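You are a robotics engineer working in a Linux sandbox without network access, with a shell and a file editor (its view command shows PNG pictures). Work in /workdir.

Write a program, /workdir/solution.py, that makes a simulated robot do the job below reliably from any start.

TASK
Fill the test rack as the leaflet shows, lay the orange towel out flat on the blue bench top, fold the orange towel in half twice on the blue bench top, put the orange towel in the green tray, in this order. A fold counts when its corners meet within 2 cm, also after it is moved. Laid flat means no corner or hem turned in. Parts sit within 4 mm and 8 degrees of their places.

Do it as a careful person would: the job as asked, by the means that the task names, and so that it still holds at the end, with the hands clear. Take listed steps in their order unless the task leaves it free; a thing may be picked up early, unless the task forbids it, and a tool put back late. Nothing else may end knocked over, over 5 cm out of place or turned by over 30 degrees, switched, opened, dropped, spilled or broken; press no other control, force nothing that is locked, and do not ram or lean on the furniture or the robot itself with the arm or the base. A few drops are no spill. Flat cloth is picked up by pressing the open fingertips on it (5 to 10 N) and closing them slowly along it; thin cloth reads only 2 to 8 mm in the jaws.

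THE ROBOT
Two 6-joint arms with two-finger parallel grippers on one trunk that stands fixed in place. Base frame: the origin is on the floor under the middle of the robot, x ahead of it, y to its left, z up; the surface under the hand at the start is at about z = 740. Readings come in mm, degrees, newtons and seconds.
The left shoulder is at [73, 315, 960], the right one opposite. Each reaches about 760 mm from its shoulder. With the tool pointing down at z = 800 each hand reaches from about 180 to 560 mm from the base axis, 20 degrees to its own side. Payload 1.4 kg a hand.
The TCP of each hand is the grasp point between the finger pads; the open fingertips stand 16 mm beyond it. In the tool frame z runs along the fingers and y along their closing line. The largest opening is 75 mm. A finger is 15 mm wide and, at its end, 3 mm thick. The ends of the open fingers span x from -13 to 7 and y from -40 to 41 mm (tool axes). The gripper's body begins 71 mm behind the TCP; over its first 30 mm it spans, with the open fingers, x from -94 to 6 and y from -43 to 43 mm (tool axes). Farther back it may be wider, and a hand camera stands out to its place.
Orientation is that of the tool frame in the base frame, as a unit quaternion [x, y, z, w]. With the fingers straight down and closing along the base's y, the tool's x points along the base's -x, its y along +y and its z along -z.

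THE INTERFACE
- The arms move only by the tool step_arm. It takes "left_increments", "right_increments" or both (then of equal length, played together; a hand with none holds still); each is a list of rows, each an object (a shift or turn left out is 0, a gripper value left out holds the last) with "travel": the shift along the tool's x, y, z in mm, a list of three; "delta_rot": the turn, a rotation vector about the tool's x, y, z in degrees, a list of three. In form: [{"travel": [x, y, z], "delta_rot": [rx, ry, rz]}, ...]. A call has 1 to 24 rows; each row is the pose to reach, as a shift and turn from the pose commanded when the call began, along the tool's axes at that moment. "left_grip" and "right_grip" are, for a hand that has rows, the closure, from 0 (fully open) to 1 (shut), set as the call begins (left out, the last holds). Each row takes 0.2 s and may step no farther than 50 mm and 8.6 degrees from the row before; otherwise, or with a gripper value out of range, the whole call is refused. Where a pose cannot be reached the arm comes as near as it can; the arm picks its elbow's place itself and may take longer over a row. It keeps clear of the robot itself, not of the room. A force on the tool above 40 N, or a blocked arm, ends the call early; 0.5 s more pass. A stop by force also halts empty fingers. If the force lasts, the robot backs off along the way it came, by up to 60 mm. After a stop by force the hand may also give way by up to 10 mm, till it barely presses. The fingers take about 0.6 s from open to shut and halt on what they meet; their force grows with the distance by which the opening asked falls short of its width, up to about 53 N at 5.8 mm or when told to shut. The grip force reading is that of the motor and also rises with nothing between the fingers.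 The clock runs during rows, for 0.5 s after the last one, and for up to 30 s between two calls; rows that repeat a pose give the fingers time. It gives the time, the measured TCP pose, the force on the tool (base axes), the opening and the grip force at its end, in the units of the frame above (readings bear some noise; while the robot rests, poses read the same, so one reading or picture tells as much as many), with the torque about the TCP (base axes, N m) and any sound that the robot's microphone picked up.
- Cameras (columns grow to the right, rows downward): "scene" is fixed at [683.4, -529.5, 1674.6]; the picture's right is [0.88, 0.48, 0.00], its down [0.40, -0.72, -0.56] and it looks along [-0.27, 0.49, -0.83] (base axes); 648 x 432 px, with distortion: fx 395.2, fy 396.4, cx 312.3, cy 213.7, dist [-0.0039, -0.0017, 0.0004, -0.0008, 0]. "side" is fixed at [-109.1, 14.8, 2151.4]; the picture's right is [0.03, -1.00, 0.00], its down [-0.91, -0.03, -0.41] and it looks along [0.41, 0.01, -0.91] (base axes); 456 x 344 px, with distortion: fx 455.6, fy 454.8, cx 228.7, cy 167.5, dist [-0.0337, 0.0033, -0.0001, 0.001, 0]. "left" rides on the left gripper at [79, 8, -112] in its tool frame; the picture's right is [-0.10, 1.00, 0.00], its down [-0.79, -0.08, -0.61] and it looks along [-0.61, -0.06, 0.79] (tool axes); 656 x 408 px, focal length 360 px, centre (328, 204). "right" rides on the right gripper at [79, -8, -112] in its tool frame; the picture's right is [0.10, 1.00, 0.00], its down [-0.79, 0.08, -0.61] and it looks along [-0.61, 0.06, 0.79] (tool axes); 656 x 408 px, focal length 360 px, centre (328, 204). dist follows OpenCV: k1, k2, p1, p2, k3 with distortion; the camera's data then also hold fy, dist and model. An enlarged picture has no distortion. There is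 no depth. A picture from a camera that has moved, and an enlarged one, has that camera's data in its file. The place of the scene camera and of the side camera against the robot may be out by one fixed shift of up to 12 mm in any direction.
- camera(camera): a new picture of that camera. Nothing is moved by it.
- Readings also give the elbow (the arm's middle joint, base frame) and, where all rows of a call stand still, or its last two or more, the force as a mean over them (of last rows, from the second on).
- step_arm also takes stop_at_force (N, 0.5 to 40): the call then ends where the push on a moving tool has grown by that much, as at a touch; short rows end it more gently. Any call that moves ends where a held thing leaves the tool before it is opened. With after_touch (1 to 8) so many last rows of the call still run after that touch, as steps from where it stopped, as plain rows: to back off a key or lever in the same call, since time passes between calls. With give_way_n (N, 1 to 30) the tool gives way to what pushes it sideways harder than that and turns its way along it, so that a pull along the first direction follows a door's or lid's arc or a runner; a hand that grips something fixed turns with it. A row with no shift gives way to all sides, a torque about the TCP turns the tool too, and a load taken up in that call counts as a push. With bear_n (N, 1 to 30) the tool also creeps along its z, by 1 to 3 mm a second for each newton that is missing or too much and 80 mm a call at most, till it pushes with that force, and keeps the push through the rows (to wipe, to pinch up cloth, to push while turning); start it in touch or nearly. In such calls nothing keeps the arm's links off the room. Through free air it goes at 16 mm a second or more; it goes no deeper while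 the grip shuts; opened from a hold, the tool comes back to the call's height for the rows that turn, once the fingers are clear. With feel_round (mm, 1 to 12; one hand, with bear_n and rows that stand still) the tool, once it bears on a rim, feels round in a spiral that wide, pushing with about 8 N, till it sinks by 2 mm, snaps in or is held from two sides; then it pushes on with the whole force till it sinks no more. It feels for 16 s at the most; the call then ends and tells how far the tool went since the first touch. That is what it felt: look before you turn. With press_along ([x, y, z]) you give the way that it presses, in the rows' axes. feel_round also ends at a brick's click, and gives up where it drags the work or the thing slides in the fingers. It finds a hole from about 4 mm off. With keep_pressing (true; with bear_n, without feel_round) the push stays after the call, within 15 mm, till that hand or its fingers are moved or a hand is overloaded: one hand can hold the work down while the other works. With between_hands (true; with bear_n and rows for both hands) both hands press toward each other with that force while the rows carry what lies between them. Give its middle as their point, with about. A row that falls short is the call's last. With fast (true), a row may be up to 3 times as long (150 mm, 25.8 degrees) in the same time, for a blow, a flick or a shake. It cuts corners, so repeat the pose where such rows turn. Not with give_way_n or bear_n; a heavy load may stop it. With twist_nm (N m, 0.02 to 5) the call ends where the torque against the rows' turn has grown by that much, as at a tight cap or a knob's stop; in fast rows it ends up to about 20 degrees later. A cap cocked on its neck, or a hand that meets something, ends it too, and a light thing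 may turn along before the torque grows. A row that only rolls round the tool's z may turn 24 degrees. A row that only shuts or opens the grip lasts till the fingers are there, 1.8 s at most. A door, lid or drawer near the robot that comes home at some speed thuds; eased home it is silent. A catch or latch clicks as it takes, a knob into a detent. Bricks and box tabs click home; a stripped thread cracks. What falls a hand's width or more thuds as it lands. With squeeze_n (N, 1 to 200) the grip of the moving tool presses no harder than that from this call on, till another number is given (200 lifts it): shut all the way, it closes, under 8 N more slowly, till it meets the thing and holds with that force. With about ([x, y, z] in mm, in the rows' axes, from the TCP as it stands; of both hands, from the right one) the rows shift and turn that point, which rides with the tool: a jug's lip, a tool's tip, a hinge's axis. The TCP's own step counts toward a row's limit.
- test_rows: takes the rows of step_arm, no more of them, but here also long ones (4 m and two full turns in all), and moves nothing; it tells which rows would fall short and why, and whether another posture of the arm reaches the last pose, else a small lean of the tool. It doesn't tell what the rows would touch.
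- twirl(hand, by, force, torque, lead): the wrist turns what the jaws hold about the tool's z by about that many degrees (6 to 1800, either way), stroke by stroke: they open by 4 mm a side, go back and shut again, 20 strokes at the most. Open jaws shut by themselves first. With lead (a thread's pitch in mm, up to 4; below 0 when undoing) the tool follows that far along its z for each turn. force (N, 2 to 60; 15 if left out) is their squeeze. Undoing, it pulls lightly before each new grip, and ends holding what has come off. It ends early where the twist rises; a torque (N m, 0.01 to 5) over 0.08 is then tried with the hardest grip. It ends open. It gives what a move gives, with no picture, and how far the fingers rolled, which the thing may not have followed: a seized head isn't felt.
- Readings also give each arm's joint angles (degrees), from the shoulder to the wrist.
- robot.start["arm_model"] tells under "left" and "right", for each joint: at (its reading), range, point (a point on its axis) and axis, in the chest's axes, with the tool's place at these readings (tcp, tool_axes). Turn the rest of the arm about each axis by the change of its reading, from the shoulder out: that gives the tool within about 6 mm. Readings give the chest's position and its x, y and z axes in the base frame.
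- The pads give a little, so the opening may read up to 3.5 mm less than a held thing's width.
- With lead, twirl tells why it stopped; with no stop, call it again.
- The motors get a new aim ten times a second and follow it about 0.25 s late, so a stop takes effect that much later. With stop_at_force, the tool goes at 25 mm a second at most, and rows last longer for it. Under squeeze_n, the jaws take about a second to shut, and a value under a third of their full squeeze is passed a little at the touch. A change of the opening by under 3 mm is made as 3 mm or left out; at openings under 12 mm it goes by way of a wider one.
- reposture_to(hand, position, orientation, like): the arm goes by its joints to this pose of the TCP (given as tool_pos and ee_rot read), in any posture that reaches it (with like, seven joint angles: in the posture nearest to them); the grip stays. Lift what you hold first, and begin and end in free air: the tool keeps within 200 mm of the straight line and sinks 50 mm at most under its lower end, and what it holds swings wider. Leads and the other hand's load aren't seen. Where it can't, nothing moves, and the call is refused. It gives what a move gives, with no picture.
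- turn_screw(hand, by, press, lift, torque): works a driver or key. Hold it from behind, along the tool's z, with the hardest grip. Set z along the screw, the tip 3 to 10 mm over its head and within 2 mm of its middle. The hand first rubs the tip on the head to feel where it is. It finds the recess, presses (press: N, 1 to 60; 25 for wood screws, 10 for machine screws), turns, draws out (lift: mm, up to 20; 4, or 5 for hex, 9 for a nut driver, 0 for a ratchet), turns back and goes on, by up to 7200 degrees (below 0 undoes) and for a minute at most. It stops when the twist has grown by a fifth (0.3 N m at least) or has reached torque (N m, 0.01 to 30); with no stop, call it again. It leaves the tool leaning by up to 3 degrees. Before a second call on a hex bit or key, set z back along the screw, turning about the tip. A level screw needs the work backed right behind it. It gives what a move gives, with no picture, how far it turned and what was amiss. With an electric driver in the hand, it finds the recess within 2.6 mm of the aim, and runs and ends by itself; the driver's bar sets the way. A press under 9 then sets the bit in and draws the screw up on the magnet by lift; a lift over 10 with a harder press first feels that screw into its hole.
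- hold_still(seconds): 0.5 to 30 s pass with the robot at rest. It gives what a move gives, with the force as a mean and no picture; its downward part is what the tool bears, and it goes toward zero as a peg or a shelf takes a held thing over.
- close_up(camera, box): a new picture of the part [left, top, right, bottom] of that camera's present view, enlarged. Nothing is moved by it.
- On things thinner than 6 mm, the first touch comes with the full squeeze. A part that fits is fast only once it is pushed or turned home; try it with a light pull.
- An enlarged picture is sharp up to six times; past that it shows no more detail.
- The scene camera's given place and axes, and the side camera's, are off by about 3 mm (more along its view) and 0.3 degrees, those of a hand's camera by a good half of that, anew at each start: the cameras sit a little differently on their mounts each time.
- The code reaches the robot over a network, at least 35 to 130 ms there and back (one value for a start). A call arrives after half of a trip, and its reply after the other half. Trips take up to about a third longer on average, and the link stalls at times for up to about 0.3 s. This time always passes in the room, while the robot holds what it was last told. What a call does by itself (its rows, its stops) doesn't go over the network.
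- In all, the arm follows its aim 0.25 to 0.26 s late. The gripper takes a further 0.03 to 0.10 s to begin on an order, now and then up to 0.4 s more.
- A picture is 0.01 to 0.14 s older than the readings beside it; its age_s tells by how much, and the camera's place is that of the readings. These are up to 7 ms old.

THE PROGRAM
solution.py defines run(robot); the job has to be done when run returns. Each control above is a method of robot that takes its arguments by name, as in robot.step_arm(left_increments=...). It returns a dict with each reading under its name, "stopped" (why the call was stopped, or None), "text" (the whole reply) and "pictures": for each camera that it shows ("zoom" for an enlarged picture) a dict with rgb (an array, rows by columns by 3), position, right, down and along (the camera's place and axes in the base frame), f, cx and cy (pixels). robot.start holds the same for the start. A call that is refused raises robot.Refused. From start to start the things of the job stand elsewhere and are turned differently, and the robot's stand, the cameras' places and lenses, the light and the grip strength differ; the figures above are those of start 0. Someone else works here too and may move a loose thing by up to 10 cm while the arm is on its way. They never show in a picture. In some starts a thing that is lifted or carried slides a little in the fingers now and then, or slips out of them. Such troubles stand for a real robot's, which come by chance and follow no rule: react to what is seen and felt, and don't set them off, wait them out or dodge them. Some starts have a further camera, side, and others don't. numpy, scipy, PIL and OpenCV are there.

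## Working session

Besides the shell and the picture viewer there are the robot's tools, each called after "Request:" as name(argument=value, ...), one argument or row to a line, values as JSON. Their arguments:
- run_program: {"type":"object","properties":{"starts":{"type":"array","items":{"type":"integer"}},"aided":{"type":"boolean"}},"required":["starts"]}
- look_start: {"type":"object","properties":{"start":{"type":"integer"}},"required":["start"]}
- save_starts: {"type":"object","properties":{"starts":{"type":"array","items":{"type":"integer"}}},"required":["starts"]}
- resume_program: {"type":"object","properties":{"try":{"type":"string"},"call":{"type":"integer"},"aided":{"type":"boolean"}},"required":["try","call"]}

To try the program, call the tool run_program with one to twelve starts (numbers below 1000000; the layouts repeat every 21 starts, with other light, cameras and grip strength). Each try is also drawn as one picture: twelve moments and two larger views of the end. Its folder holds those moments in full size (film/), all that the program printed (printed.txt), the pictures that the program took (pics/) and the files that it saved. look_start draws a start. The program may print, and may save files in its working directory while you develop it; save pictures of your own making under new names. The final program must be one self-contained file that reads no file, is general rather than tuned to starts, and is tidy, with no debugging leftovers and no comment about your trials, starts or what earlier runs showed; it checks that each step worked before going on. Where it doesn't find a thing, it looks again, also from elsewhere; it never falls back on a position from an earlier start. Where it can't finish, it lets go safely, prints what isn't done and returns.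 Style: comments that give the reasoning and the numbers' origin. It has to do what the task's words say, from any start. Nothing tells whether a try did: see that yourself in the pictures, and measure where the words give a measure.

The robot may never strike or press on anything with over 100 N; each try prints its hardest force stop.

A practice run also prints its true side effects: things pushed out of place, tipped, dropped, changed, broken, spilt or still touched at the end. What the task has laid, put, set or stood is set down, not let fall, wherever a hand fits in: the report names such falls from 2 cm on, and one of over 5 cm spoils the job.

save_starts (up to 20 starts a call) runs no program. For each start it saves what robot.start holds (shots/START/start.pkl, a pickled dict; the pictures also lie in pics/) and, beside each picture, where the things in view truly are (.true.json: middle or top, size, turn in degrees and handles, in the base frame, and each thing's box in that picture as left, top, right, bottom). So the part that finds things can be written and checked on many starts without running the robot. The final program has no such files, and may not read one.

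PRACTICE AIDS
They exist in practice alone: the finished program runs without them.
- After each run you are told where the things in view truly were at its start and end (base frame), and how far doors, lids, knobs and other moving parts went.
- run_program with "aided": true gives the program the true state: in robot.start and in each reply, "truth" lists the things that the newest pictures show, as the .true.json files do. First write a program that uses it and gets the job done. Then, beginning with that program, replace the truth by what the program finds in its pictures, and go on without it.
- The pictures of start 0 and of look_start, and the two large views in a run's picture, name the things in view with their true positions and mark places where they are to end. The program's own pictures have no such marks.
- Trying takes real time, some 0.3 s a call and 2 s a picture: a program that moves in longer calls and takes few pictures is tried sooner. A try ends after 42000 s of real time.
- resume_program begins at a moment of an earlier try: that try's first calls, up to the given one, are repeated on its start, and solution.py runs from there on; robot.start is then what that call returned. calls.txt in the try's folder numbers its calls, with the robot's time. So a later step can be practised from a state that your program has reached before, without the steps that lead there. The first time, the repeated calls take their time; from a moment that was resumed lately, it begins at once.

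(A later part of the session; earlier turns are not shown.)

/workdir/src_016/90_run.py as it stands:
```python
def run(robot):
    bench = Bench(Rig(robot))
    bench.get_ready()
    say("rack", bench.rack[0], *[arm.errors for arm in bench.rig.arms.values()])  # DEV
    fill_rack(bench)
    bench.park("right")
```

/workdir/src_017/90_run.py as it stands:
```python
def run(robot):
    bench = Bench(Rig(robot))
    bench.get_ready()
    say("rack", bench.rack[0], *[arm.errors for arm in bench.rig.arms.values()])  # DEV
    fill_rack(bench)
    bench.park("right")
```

```bash
cd /workdir; ls; wc -l src/*; cat build.sh
```

```text
__pycache__
build.sh
exp
final_047.py
pics
runs
shots
solution.py
src
src_016
src_017
src_034
src_041
src_043
src_045
src_046
src_047
start0
tools
v
   171 src/00_head.py
   257 src/10_vision.py
   284 src/20_motion.py
    66 src/30_calibrate.py
   149 src/40_items.py
   366 src/50_bench.py
   279 src/60_rack.py
   404 src/70_cloth.py
   250 src/80_towel.py
   272 src/85_fold.py
    75 src/90_run.py
  2573 total
#!/bin/bash
# build.sh [exp files...] : dev build; build.sh final : final program
cd /workdir
if [ "$1" = final ]; then cat src/*.py | grep -v '# DEV$' > solution.py
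else (cat src/*.py | sed 's/^def run(robot)/def main(robot)/'; cat exp/dev.py "$@") > solution.py; fi
python3 -m py_compile solution.py && wc -l solution.py
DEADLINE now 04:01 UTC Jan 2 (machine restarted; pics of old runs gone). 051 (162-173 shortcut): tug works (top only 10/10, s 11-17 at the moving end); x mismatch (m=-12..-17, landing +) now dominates
```

```bash
cd /workdir; cat src/85_fold.py src/90_run.py
```

```text
# ------------------------------------------------------------------ folding

CORNERS_MEET = 20.5     # the brief's 2 cm; the pictures make the gap a little larger than it is
REFOLDING = 700         # the time it takes to lay out and fold the towel anew


def steady_poses(bench, hand, *stations):
    """Poses for a pinch and for the stations after it, each a spot and the way the hand is
    turned.  All have the same least lean that reaches them: a change would twist the towel."""
    arm = bench.rig.arms[hand]
    for lean in range(0, 45, 2):
        poses = [touching(spot, turned @ tool_axes(0, lean)) for spot, turned in stations]
        needed = poses + [shifted(poses[0], -give(hand, poses[0], PRESS) * UP), look_from(poses[0])]
        if all(arm.reaches(pose, 1.5) for pose in needed):
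            return poses
    raise Trouble(f"the {hand} hand can't reach the towel where it lies")


def check_unmoved(shift):
    if norm(shift) > 25:
        raise Trouble("the towel is not where it was seen")


def hem_spot(outline, first, second):
    """The spot 22 mm inside the middle of a short hem, which may be bowed, and the turn
    that faces the towel.  The hem's corners are near two points, given clockwise.
    The spot lies 3 mm into the far half: as the lower layer, it has the longer way round."""
    first, second = outline.tip(first)[0], outline.tip(second)[0]
    along, middle = unit(second - first), (first + second) / 2 + [3, 0]
    inward = along[::-1] * [1, -1]
    hem = outline.border[norm(outline.border - middle) < 60]
    if not len(hem):
        raise Trouble("the towel's hem is not straight")
    hem = hem[abs((hem - middle) @ along).argmin()]
    say("hem", first, second, "bow", round((hem - middle) @ inward), "true", np.int32(tw()["own_corners"]).tolist())  # DEV
    return flat(middle + ((hem - middle) @ inward + 22) * inward, BENCH_Z + LAYER), rot_z(heading(inward))


def fold_lengthwise(bench, place, outline):
    """Lift the flat towel by the middles of its short hems and lay it down with the fold
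    ahead.  Its own weight brings the corners together.  The strip is laid far enough to
    the left for the left hand to reach its right end."""
    spots, poses, ends = {}, {}, {}
    for hand, corners in zip(SIDE, outline.corners().reshape(2, 2, 2)):
        view = look_at_spot(bench, hand, *steady_poses(bench, hand, hem_spot(outline, *corners)))
        spot, facing = hem_spot(view, *corners)
        check_unmoved(spot - hem_spot(outline, *corners)[0])
        # Pinched askew, the upper layer comes to lie 5 mm to the left; see shift_upper_layer.
        spots[hand] = spot, rot_z(14) @ facing
    gap = norm(spots["left"][0] - spots["right"][0]) + 4
    for hand, side in SIDE.items():
        end = flat([place[0] + 20, max(place[1], 95) + side * gap / 2], BENCH_Z + 20)
        poses[hand], ends[hand] = steady_poses(bench, hand, spots[hand], (end, rot_z(-90 * side)))
    if len(pinch(bench, poses, 56)) < 2:
        raise Trouble("the hands do not catch the towel's hems")
    hang(bench, ends, X, 135, 190, step=20)
    draw_out(bench, ends, X, 135, 190)
    let_go(bench, list(SIDE), 56)
    return look_over(bench, 2)


def arch(start, end, parts):
    """Stations of the left hand on a half ellipse, 120 mm high.  That is lower than the
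    half strip is long, so the other half is never lifted."""
    return [{"left": shifted(blend(start, end, (1 - np.cos(angle)) / 2), 120 * np.sin(angle) * UP)}
            for angle in np.pi * parts]


def strip_corner(bench, corner, facing, side):
    """One of the strip's near corners, measured from close by; side is 1 for the left one."""
    view = look_at_spot(bench, "left", *steady_poses(bench, "left", (corner + facing @ [10, -10 * side, 0], facing)), 3)
    seen = flat(view.tip(corner[:2])[0], corner[2])
    check_unmoved(seen - corner)
    say("corner", corner[:2], seen[:2], "true", np.int32(tw()["own_corners"]).tolist(), *pairs())  # DEV
    return seen


def shift_upper_layer(bench, corner, facing):
    """Draw the strip's upper layer to the left by its left corner, until the lower one follows, 10 mm
    behind.  In the second fold the lower layer is the outer one, whose way is longer by pi layers,
    19 mm; this shares that out between its two ends.  Returns where the corner has got to."""
    arm = bench.rig.arms["left"]
    for _ in range(2):
        pose, = steady_poses(bench, "left", (corner + facing @ [26, -26, 0], facing))
        carry(bench, {"left": shifted(pose, 60 * UP)}, free=False)
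        alone = pinch(bench, {"left": pose}, 38, 6) and arm.width < THICK     # wider jaws catch both layers
        if alone:
            pose = shifted(pose, facing @ [-4, 8, 0])
            carry(bench, {"left": shifted(pose, 12 * UP)}, step=8, free=False)
        bench.rig.grip(["left"], 48, 2, squeeze_n=200)
        carry(bench, {"left": shifted(pose, 60 * UP)}, step=20, free=False)
        corner = strip_corner(bench, corner + facing @ [0, 10, 0], facing, 1)
        if alone:
            break
    return corner


def fold_across(bench, place, outline):
    """Turn the strip's right end over onto its left end, like a page.

    The hand stays upright, so the end arrives rolled back under the fingers.  It is set
    down short, where the new fold still stands in a loop, and drawn on until that is taut.
    Brushed open, the corners then lie 83 mm beyond the fingers (measured in pictures)."""
    rig = bench.rig
    lying, turning = flat(outline.corners()[[0, 3]], BENCH_Z + 2 * LAYER)
    facing = rot_z(heading(lying - turning) - 90)
    across, along, _ = facing.T
    shifted_to = shift_upper_layer(bench, strip_corner(bench, lying, facing, 1), facing)
    lying, turning = shifted_to, strip_corner(bench, turning + (shifted_to - lying) @ along * along, facing, -1)

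    def short_of(corner, short, height, inset=70):
        """A spot over the strip, on its middle line unless another inset is given."""
        return flat(corner + inset * across - short * along, BENCH_Z + height)

    # The pleat in the jaws draws the strip along by about 25 mm.
    start, end, _ = steady_poses(bench, "left", (short_of(turning, -39, 2 * LAYER), facing),
                                 (short_of(lying, 141, 44), facing), (short_of(lying, 60, 30), facing))
    if not pinch(bench, {"left": start}, 56, 9) or rig.arms["left"].width < THICK - 1:
        raise Trouble("the left hand does not catch both layers")
    carry(bench, *arch(start, end, np.linspace(0.05, 0.6, 11)), step=30, free=False)
    # Turned a little, the camera sees where the lying end has got to.  If its
    # corner is out of the picture, the tip that shows is a point of the same hem.
    top = rig.arms["left"].goal
    carry(bench, {"left": touching(fingertips_of(top), rot_z(20) @ top[1])}, free=False)
    drawn = (flat(Outline(bench, 3).add(rig.look("left"), in_the_open=True).tip(lying[:2])[0]) - lying) @ facing
    note("top")  # DEV
    lying = lying + facing @ np.clip(drawn, [-12, -40, 0], [-2, -5, 0])
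    say("lying", drawn[:2], lying[:2], "true", np.int32(tw()["own_corners"]).tolist())  # DEV

    def over(short, height, inset=71):
        return {"left": touching(short_of(lying, short, height, inset), end[1])}

    carry(bench, *arch(start, over(116, 44)["left"], np.linspace(0.6, 1, 9)), step=30, free=False)
    carry(bench, over(95, 38), over(83, 35), step=15, free=False)
    check_pinch(rig, ["left"])
    rig.grip(["left"], MAX_OPENING, 2, squeeze_n=200)
    carry(bench, over(83, 80), free=False)
    snap("hook")  # DEV
    # The four layers are 24 mm high, the rolled end 40 to 48 mm.  A corner may need a stroke of its own.
    for inset in (71, 33):
        carry(bench, over(161, 80, inset), free=False, left_grip=1)
        carry(bench, over(158, 22, inset), over(60, 24, inset), over(30, 80, inset), step=15, free=False)
        say("brushed", *stack())  # DEV
    DEV["lying"] = lying  # DEV
    return look_over(bench, 4)


# Opening and tilt of the right hand as one finger pins the packet, 21 mm up, while the
# other slides along the bench and under the fold; last, the jaws shut on the four layers.
SCOOP = (60, 20), (48, 26), (38, 34), (29, 46), (8, 46)
# The fingertips' way in the tray's frame, and the hand's tilt: in line early, so that the packet
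# trails straight; over the rim; on until its tail has dropped in; and down with the fold.
INTO_TRAY = (295, 34, 0), (215, 38, 0), (150, 80, 0), (80, 80, 0), (0, 56, 0), (-78, 36, 0), (-68, 28, 46)


def move_packet(bench, place, outline):
    """Take the packet by its second fold and draw it over the rim into the tray.

    A plain pinch would draw the layers over one another, and so would letting them hang.
    So the hand scoops, and then stands upright: the lowest layer, outermost in the bend,
    is then the only taut one, and the others ride on it."""
    if not see_tray(bench):
        raise Trouble("the tray is not to be seen")
    rig, tray, box = bench.rig, bench.tray[0], outline.rectangle()[0]

    def stations(view):
        local = placed(inverse(box), flat(view.border))
        pin = placed(box, [0, local[abs(local[:, 0]) < 12, 1].min(initial=0) + 38, 21])
        turns = [box[1] @ rot_x(tilt) for _, tilt in SCOOP]
        return [(pin - opening / 2 * turned[:, 1], turned) for (opening, _), turned in zip(SCOOP, turns)]

    seen = stations(look_at_spot(bench, "right", *steady_poses(bench, "right", stations(outline)[0]), 2))
    check_unmoved((seen[0][0] - stations(outline)[0][0]) / 2)     # from afar, the high fold seems farther out
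    say("pin", stations(outline)[0][0], seen[0][0], "in tray frame", placed(inverse(tray), seen[-1][0]))  # DEV
    way = [(placed(tray, [0, y, z]), tray[1] @ rot_x(tilt)) for y, z, tilt in INTO_TRAY]
    poses = steady_poses(bench, "right", *seen, way[-1])
    scoop, upright = poses[:len(SCOOP)], way[-1][1].T @ poses[-1][1]
    press(bench, {"right": scoop[0]}, 4, right_grip=1 - SCOOP[0][0] / MAX_OPENING)
    # The sliding finger would jam if it still bore on the bench when it lies flatter.
    sunk = rig.arms["right"].goal[0] - scoop[0][0]
    for pose, (opening, _), part in zip(scoop[1:], SCOOP[1:], (0.9, 0.7, 0.4)):
        carry(bench, {"right": shifted(pose, part * sunk)}, free=False, right_grip=1 - opening / MAX_OPENING)
        say("tips", [np.int32(placed(rig.arms["right"].pose, FINGER_END + [0, s * opening / 2, 0]) - flat(seen[-1][0])).tolist() for s in (-1, 1)], rig.arms["right"].force)  # DEV
    snap("scooped")  # DEV
    carry(bench, {"right": scoop[-1]}, free=False, right_grip=1, squeeze_n=45)
    rig.grip(["right"], 0, 3)
    snap("shut")  # DEV
    check_pinch(rig, ["right"])
    DEV["mid"] = tray[0] + [0, 100, 60]  # DEV
    way = [(flat(seen[-1][0], BENCH_Z + 34) + 6 * box[1][:, 1], box[1])] + way
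    way = [{"right": touching(spot, turned @ upright)} for spot, turned in way]
    carry(bench, way[0], step=25, free=False)
    say("upright", np.int32(np.degrees(np.arcsin(rig.arms["right"].goal[1][:2, 2]))), np.int32(np.degrees(np.arcsin(way[0]["right"][1][:2, 2]))))  # DEV
    carry(bench, *way[1:3], step=25, free=False)
    snap("drawn")  # DEV
    carry(bench, *way[3:5], step=25, free=False)
    snap("rim")  # DEV
    carry(bench, *way[5:], step=25, free=False)
    snap("laid")  # DEV
    let_go(bench, ["right"], 45)
    see_tray(bench)
    return look_over(bench, 6)


def has_shape(outline, sides, slack):
    """Whether the towel fills a rectangle with about these sides that lies across the robot's front."""
    box, seen = outline.rectangle()
    return ((abs(seen - sides) < slack).all() and abs(heading(box[1][:, 0])) < 25
            and outline.share * TOWEL.prod() > 0.84 * seen.prod())


def corner_gap(picture, corner):
    """How far the top layer's corner lies from the farthest one that shows under it.  `corner` is
    the pose of the packet's near left corner; the top layer ends at the first dark hem."""
    plan = grid((-25, 125), (-150, 25), 1)

    def orange(layers):
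        pixels = picture.project(placed(corner, flat(plan, layers * LAYER)))
        return pixels, sample(picture.colours["orange"], pixels) > 0.5

    pixels, cloth = orange(4.5)
    pieces = ndimage.label(ndimage.distance_transform_edt(cloth & ~dark_lines(picture, pixels, 11)) > 3)[0]
    middle = pieces[norm(plan - [100, -125]) < 20]
    if not middle.any():
        return np.inf
    top = plan[pieces == np.bincount(middle[middle > 0]).argmax()]
    top = top[(top @ [-1, 1]).argmax()] + [-1, 1]       # the hem's line hides its very tip
    under = plan[ndimage.binary_erosion(largest_patch(orange(2.5)[1]), iterations=2)]
    DEV["top"] = top  # DEV
    return max(norm(under[(under @ way).argmax()] - top) for way in ([-2, 1], [-1, 1], [-1, 2]))


def corners_meet(bench, outline, hand):
    """Look at the packet's four corners from close by and from outside, where the hems show
    best.  Without the time to fold it anew, a packet is taken as it is."""
    box, sides = outline.rectangle()
    corner = flat(box_corners(box, sides)[0]), box[1]
    for yaw, lean in itertools.product((-45, -20, -70), (0, 10, 20, 28)):
        pose = look_from(touching(corner[0], tool_axes(yaw, lean)))
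        if bench.rig.arms[hand].reaches(pose, 2) and bench.room(hand, pose) > 10:
            break
    else:
        print("The folded towel's corners can't be seen from close by.")
        return True
    bench.travel(hand, pose, MAX_OPENING)
    gap = corner_gap(bench.rig.look(hand), corner)
    note("gap", corner=corner)  # DEV
    say("GAP", hand, yaw, lean, round(gap, 1), *stack())  # DEV
    bench.park(hand)
    print(f"The folded towel's corners lie {gap:.0f} mm apart.")
    if gap >= CORNERS_MEET and not in_time(bench, REFOLDING):
        print("Not done: bringing them within 2 cm.  There is no time to fold it anew.")
        return True
    return gap < CORNERS_MEET


def is_strip(bench, outline):
    """The fold is round and the strip comes to lie bowed, which makes it wider than half the
    towel.  It is longer or wider still if its layers have slid over one another."""
    return has_shape(outline, [153, 405], 11)


def is_packet(bench, outline):
    return (has_shape(outline, [151, 211], [10, 14]) and bench.tray_distance(flat(outline.cells)).min() > 20
            and corners_meet(bench, outline, "left"))


def is_in_tray(bench, outline):
    """The second fold stands higher than the rest, so it seems to lie up to 20 mm farther out than it does."""
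    inside = abs(placed(inverse(bench.tray[0]), flat(outline.border))[:, :2] + [0, 10]) < TRAY_HALF + [4, 10]
    return has_shape(outline, [156, 218], [15, 19]) and inside.all() and corners_meet(bench, outline, "right")

# ------------------------------------------------------------------ the job

# Each step with its check; a step starts from the towel's outline and returns the new one.
TOWEL_STEPS = [("laying the towel flat", spread_towel, lambda bench, outline: lies_flat(outline)),
               ("the first fold", fold_lengthwise, is_strip),
               ("the second fold", fold_across, is_packet),
               ("putting the towel in the tray", move_packet, is_in_tray)]


def do_towel(bench, undone):
    """Go through the towel's steps.  One that fails is repeated if the towel still
    lies as it did before; otherwise the towel is laid out anew."""
    see_tray(bench)
    place, outline = work_place(bench), None
    say("place", place)  # DEV
    done = repeats = 0
    while done < len(TOWEL_STEPS):
        undone[:] = [name for name, _, _ in TOWEL_STEPS[done:]]
        if not done and not in_time(bench):
            raise Trouble("the time is up")
        try:
            if outline is None:
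                outline = look_over(bench, 2 ** max(done - 1, 0))
                if done and not TOWEL_STEPS[done - 1][2](bench, outline):
                    done = repeats = 0
            name, step, check = TOWEL_STEPS[done]
            DEV.update(mid=place + 60 * UP, **choose(done))  # DEV
            say("STEP", name)  # DEV
            outline = step(bench, place, outline)
            report_step(bench, outline, done, place)  # DEV
            if not check(bench, outline):
                raise Trouble(f"{name} has not worked; it covers {outline.rectangle()[1].round()} mm")
            print(f"Done after {bench.rig.reply['time']:.0f} s: {name}.")
            done, repeats = done + 1, 0
        except Trouble as trouble:
            print(f"Trying again: {trouble}.")
            say("TROUBLE", trouble)  # DEV
            put_down(bench, place)
            outline, repeats = None, repeats + 1
            if repeats > 3:
                done = repeats = 0
    undone.clear()


def run(robot):
    bench, undone = Bench(Rig(robot)), ["filling the rack"] + [name for name, _, _ in TOWEL_STEPS]
    DEV.update(rig=bench.rig, t0=time.time(), bench=bench)  # DEV
    try:
        try:
            bench.get_ready()
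        except Trouble as trouble:
            print(f"Trying again: {trouble}.")
            bench.get_ready()
        say("rack", bench.rack[0], *[arm.errors for arm in bench.rig.arms.values()])  # DEV
        fill_rack(bench)
        undone.pop(0)
        keep("racked")  # DEV
        do_towel(bench, undone)
        undone.append("checking the rack")
        bench.review_rack()
        if len(bench.racked) < len(STEPS):
            fill_rack(bench)
        undone.clear()
    except Trouble as trouble:
        print(f"Giving up: {trouble}.  Not done: {', '.join(undone)}.")
        say("GIVE UP", trouble)  # DEV
        if undone[0] in (name for name, _, _ in TOWEL_STEPS):
            put_down(bench, work_place(bench))
        with contextlib.suppress(Trouble):
            free_hands(bench)
    for hand in SIDE:
        with contextlib.suppress(Trouble):
            bench.park(hand)
    say("END", undone)  # DEV
    return bench  # DEV
```

```bash
cd /workdir; cat src/80_towel.py
```

```text
# ---------------------------------------------------------- spreading it out

X, Y = np.eye(3)[:2]
TIME_LIMIT = 2400.0     # three times what the job takes if nothing goes wrong
THICK = 6.5     # one layer reads up to 5.5 mm in the jaws, two 7 or more


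def in_time(bench, needed=0):
    return bench.rig.reply["time"] + needed < TIME_LIMIT


def work_place(bench):
    """The middle of a free patch of the bench that both hands reach well."""
    reach = np.max([norm(CELLS + TOWEL / 2 * [1, SIDE[hand]] - shoulder(hand)[:2]) for hand in SIDE], 0)
    score = -0.1 * reach - np.maximum(reach - 635, 0)                   # 635 takes 36 degrees of lean
    score[CELLS[..., 0] - TOWEL[0] / 2 < CHEST[1, 0] + 95] = -np.inf    # room for the hands' cameras
    points = flat(CELLS, BENCH_Z + 10)
    # The hands need most room beside the tall things.
    for distance, wanted in ((CELL * ndimage.distance_transform_edt(bench.top), 35), (bench.leaflet_distance(points), 70),
                             (bench.tray_distance(points), 25), (box_distance(placed(inverse(bench.rack), points), RACK_BOX), 60)):
        gap = ndimage.minimum_filter(distance, np.int32(TOWEL / CELL) + 1)
        score += np.minimum(gap, wanted) + 20 * np.minimum(gap, 10)
    return flat(CELLS.reshape(-1, 2)[score.argmax()])


def held_at(point, height, yaw):
    return touching(flat(point, BENCH_Z + height), tool_axes(yaw))


def abreast(middle, gap, height, yaw):
    """Poses of both hands beside a point; the yaw is that of the right one."""
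    return {hand: held_at(middle + side * gap / 2 * Y, height, -side * yaw) for hand, side in SIDE.items()}


def near_any(point, places):
    return any(norm(point - place[:2]) < 75 for place in places)


def take_tip(bench, outline, worn):
    """Pinch one layer at a tip of the heap with the left hand, and say whether
    that worked.  Tips at which it has failed before come last."""
    def reached(tip):
        tip, inward = outline.tip(tip)
        return plan_touch(bench, "left", flat(tip + 34 * inward, BENCH_Z + LAYER), heading(inward), 56) is not None

    tips = list(itertools.islice(filter(reached, outline.tips()), 3))
    for tip in sorted(tips, key=lambda tip: (near_any(tip, worn), tip[0] - tip[1])):
        with contextlib.suppress(Trouble):
            for tries in (((34, 56), (42, 56), (42, 72)), ((30, 44), (30, 50))):    # narrower jaws catch less
                pinch_corner(bench, "left", outline, tip, tries=tries)
                if bench.rig.arms["left"].width < THICK:
                    return True
                let_go(bench, ["left"])
    return False


def take_anywhere(bench, outline, worn):
    """Pinch the heap near one of its ends, its top layer alone if that can be
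    done; returns the hand that holds it."""
    spots = [spot for spot in outline.cells[::40] if norm(outline.border - spot).min() > 22]
    spots.sort(key=lambda spot: 100 * near_any(spot, worn) - norm(spot - outline.cells.mean(0)))
    for hand in SIDE:
        bench.park(OTHER[hand])
        poses = (plan_touch(bench, hand, flat(spot, BENCH_Z + 2 * LAYER), heading(spot - shoulder(hand)[:2]), 66)
                 for spot in spots if norm(spot - shoulder(hand)[:2]) < 600)
        for opening, pose in zip((44, 54, 66), itertools.islice(filter(None, poses), 0, None, 4)):
            bench.travel(hand, look_from(pose), MAX_OPENING)
            if pinch(bench, {hand: pose}, opening):
                return hand
    raise Trouble("neither hand gets hold of the towel")


def open_up(bench, place, outline, worn):
    """Take hold of the two corners of a long side.

    Hung by one corner, its lowest point is the opposite one.  Stretched between
    the two, it hangs in two flaps that end in the other corners."""
    left, right = bench.rig.arms.values()
    bench.park("right")
    by_tip = take_tip(bench, outline, worn)
    if not by_tip and take_anywhere(bench, outline, worn) == "right":
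        ends = {"right": held_at(place, 40, 30)}
        hang(bench, ends, Y, 300, 110)
        draw_out(bench, ends, Y, 300, 110)
        raise Trouble("the towel lay beyond the left hand's reach")
    length = norm(TOWEL) - 25 if by_tip else TOWEL[1] - 25
    beyond = 110 + 0.4 * max(place[1] - 75, 0)      # how far right it starts, for the right hand to reach its end
    ends = {"left": held_at(place + [-20, length - beyond, 0], 25, -30)}
    hang(bench, ends, Y, length, length + 30)
    draw_out(bench, ends, Y, length, length + 30)
    if not by_tip:
        raise Trouble("no corner of the towel lay free")
    outline = see_towel(bench, ["right"])
    distances = norm(outline.border - fingertips_of(left.pose)[:2])
    say("cone", round(distances.max()))  # DEV
    if distances.max() < 300:
        raise Trouble("the towel has not unfolded as it hung")
    pinch_corner(bench, "right", outline, outline.border[distances.argmax()])
    gap = norm(fingertips_of(left.goal) - fingertips_of(right.goal))
    middle = place + [TOWEL[0] / 2 - 20, 35, 0]
    hang(bench, abreast(middle, max(gap - 20, 260), 25, 60), X, 225, 270)
    gap = tighten(bench, norm(TOWEL) - 45)
    draw_out(bench, abreast(middle, gap, 25, 60), X, 225, 270)
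    let_go(bench, ["right"])
    # Only the upper flap's corner will do; the upper flap would hang over the other's hem.
    outline, held = see_towel(bench, ["right"]), fingertips_of(left.pose)[:2]
    tips = [tip for tip in outline.tips() if tip[0] < held[0] - 70 and abs(norm(tip - held) - TOWEL[1] + 45) < 70]
    shares = [outline.hem_share(tip, held, 50) for tip in tips]
    say("tips", [(np.int32(tip).tolist(), round(norm(tip - held)), round(float(outline.hem_share(tip, held, 50)), 2)) for tip in outline.tips()])  # DEV
    if max(shares, default=0) < 0.75:
        raise Trouble("the hem that lies open ends at neither hand")
    pinch_corner(bench, "right", outline, tips[np.argmax(shares)])
    if right.width > THICK:
        raise Trouble("the right hand has caught both flaps")


def open_hem(outline, last_way):
    """The left and right corner of the best long hem that lies open across the
    robot's front, and the way from the towel to it; None if there is none.
    The hem that was held last still has its pleats, so the other one is better."""
    best = np.inf, None
    for right, left in itertools.permutations(outline.tips()[:6], 2):
        short = TOWEL[1] - norm(left - right)
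        if left[1] - right[1] > 250 and -25 < short < 45 and outline.hem_share(left, right, 0) > 0.85:
            way = X * np.sign((left + right)[0] / 2 - outline.cells[:, 0].mean())
            creases = sum((norm(PLAN[outline.lines] - corner) < 70).sum() for corner in (left, right))
            cost = abs(short) + 0.1 * creases + 40 * (way @ last_way > 0)
            say("  hem", left, right, round(short), creases, round(cost))  # DEV
            if cost < best[0]:
                best = cost, ({"left": left, "right": right}, way)
    return best[1]


def take_hem(bench, outline, corners, way):
    for hand in SIDE:
        pinch_corner(bench, hand, outline, corners[hand], 180 * (way[0] > 0))


def lay_flat(bench, place, way):
    """Lay the towel by the corners of a long side, which end up ahead on the
    way.  Let go 40 mm up, they open out as they sink; lower, their pleats stay."""
    middle, length, yaw = place + (TOWEL[0] / 2 - 35) * way, TOWEL[0] - 25, -45 * way[0]
    hang(bench, abreast(middle, TOWEL[1] - 115, 40, yaw), way, length, length + 40)
    gap = tighten(bench, TOWEL[1] - 20)
    say("lay", round(gap))  # DEV
    draw_out(bench, abreast(middle, gap + 4, 40, yaw), way, length, length + 40)
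    let_go(bench, list(SIDE), 60)


def smooth_hem(bench, outline, corners, goals):
    """Press shut fingers on each of a long hem's corners and slide them to their
    goals, as far as these are within reach.  Unlike a pinch, it leaves no pleat."""
    rig, poses, drags = bench.rig, {}, {}
    for hand, near, goal in zip(SIDE, corners, goals):
        view = outline
        for looks in range(2):
            near, inward = view.tip(near)
            spot = flat(near + 22 * inward, BENCH_Z + LAYER)
            for part in (1, 0.6, 0.3):
                drags[hand] = flat(part * (goal - near), 0)
                poses[hand] = plan_touch(bench, hand, spot, heading(spot - shoulder(hand)), 0, drags[hand])
                if poses[hand] is not None:
                    break
            else:
                raise Trouble(f"the {hand} hand can't get at the towel's corner")
            if not looks:
                view = look_at_spot(bench, hand, poses[hand])
    before = np.array(tw()["own_corners"])  # DEV
    press(bench, poses, PRESS, left_grip=1, right_grip=1)
    start = {hand: arm.pose[0] for hand, arm in rig.arms.items()}  # DEV
    carry(bench, {hand: shifted(arm.goal, drags[hand]) for hand, arm in rig.arms.items()}, step=10, free=False)
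    say("drag", [(hand, drags[hand][:2], arm.pose[0] - start[hand], arm.force) for hand, arm in rig.arms.items()])  # DEV
    carry(bench, {hand: shifted(arm.pose, 60 * UP) for hand, arm in rig.arms.items()}, step=30, free=False)
    snap("smoothed")  # DEV
    say("  moved", np.int32(np.array(tw()["own_corners"]) - before)[:, :2].tolist())  # DEV


def smooth(bench, place, outline):
    """Pull the ridges out of a towel that lies open: by the far hem, then the near one.
    Each corner is sent some 15 mm too far, since the soft arms trail as they drag."""
    corners = outline.corners()
    sides = outline.rectangle()[0][0][1] + (TOWEL[1] / 2 + 15) * np.array([1, -1])
    far = max(place[0] + TOWEL[0] / 2 + 20, corners[1:3, 0].max() + 15)
    near = max(far - TOWEL[0] - 35, place[0] - TOWEL[0] / 2 - 25)
    for x, hem in ((far, corners[[1, 2]]), (near, corners[[0, 3]])):
        smooth_hem(bench, outline, hem, np.stack([[x, x], sides], 1))


def shortfalls(outline):
    """By how much the left, far, right and near side are shorter than the
    towel's; all of their length if it has not four corners."""
    with contextlib.suppress(Trouble):
        corners = outline.corners()
        say("sides", round(outline.share, 3), np.tile(TOWEL, 2) - norm(corners - np.roll(corners, -1, axis=0)))  # DEV
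        return np.tile(TOWEL, 2) - norm(corners - np.roll(corners, -1, axis=0))
    return np.tile(TOWEL, 2)


def lies_open(outline):
    """Whether no more than ridges seem to keep it from lying flat."""
    short = shortfalls(outline)
    return outline.share > 0.75 and short.min() > -20 and short.max() < 125


def lies_flat(outline, lenient=True):
    """Whether it covers its full area and all four sides have their full
    length, short of what low waves and the rounding of the tips take."""
    share, short = (0.975, [13, 22]) if lenient else (0.985, [11, 16])
    return outline.share > share and (abs(shortfalls(outline)) < np.tile(short, 2)).all()


def spread_towel(bench, place, outline):
    """Lay the towel out until it lies flat; returns its outline.  A lay that nearly
    worked is smoothed, or repeated by a hem; otherwise it starts again from a corner."""
    way, worn, hems_left, smoothings_left = 0 * X, [], 0, 1
    DEV["done"] = 0  # DEV
    while in_time(bench):
        before = outline.share
        smoothing = smoothings_left and lies_open(outline)
        hem = open_hem(outline, way) if hems_left and not smoothing else None
        say("SMOOTH" if smoothing else "REFINE" if hem else "OPEN", hem[1] if hem else "")  # DEV
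        try:
            if smoothing:
                smoothings_left -= 1
                smooth(bench, place, outline)
            else:
                smoothings_left = 2
                if hem:
                    way, hems_left = hem[1], hems_left - 1
                    take_hem(bench, outline, *hem)
                else:
                    way, hems_left = 0 * X, 3
                    open_up(bench, place, outline, worn)
                    way, hems_left = -X, 2
                lay_flat(bench, place, way)
                worn = []
        except Trouble as trouble:
            print(f"Trying again: {trouble}.")
            say("TROUBLE", trouble)  # DEV
            worn = put_down(bench, place)
        outline = look_over(bench)
        report(bench, outline, "flat")  # DEV
        if smoothing and outline.share < before + 0.015:
            smoothings_left = 0
        if hem and outline.share < 0.7:
            hems_left = 0
        if lies_flat(outline, lenient=not smoothings_left):
            return outline
    raise Trouble("the towel does not come to lie flat")
```

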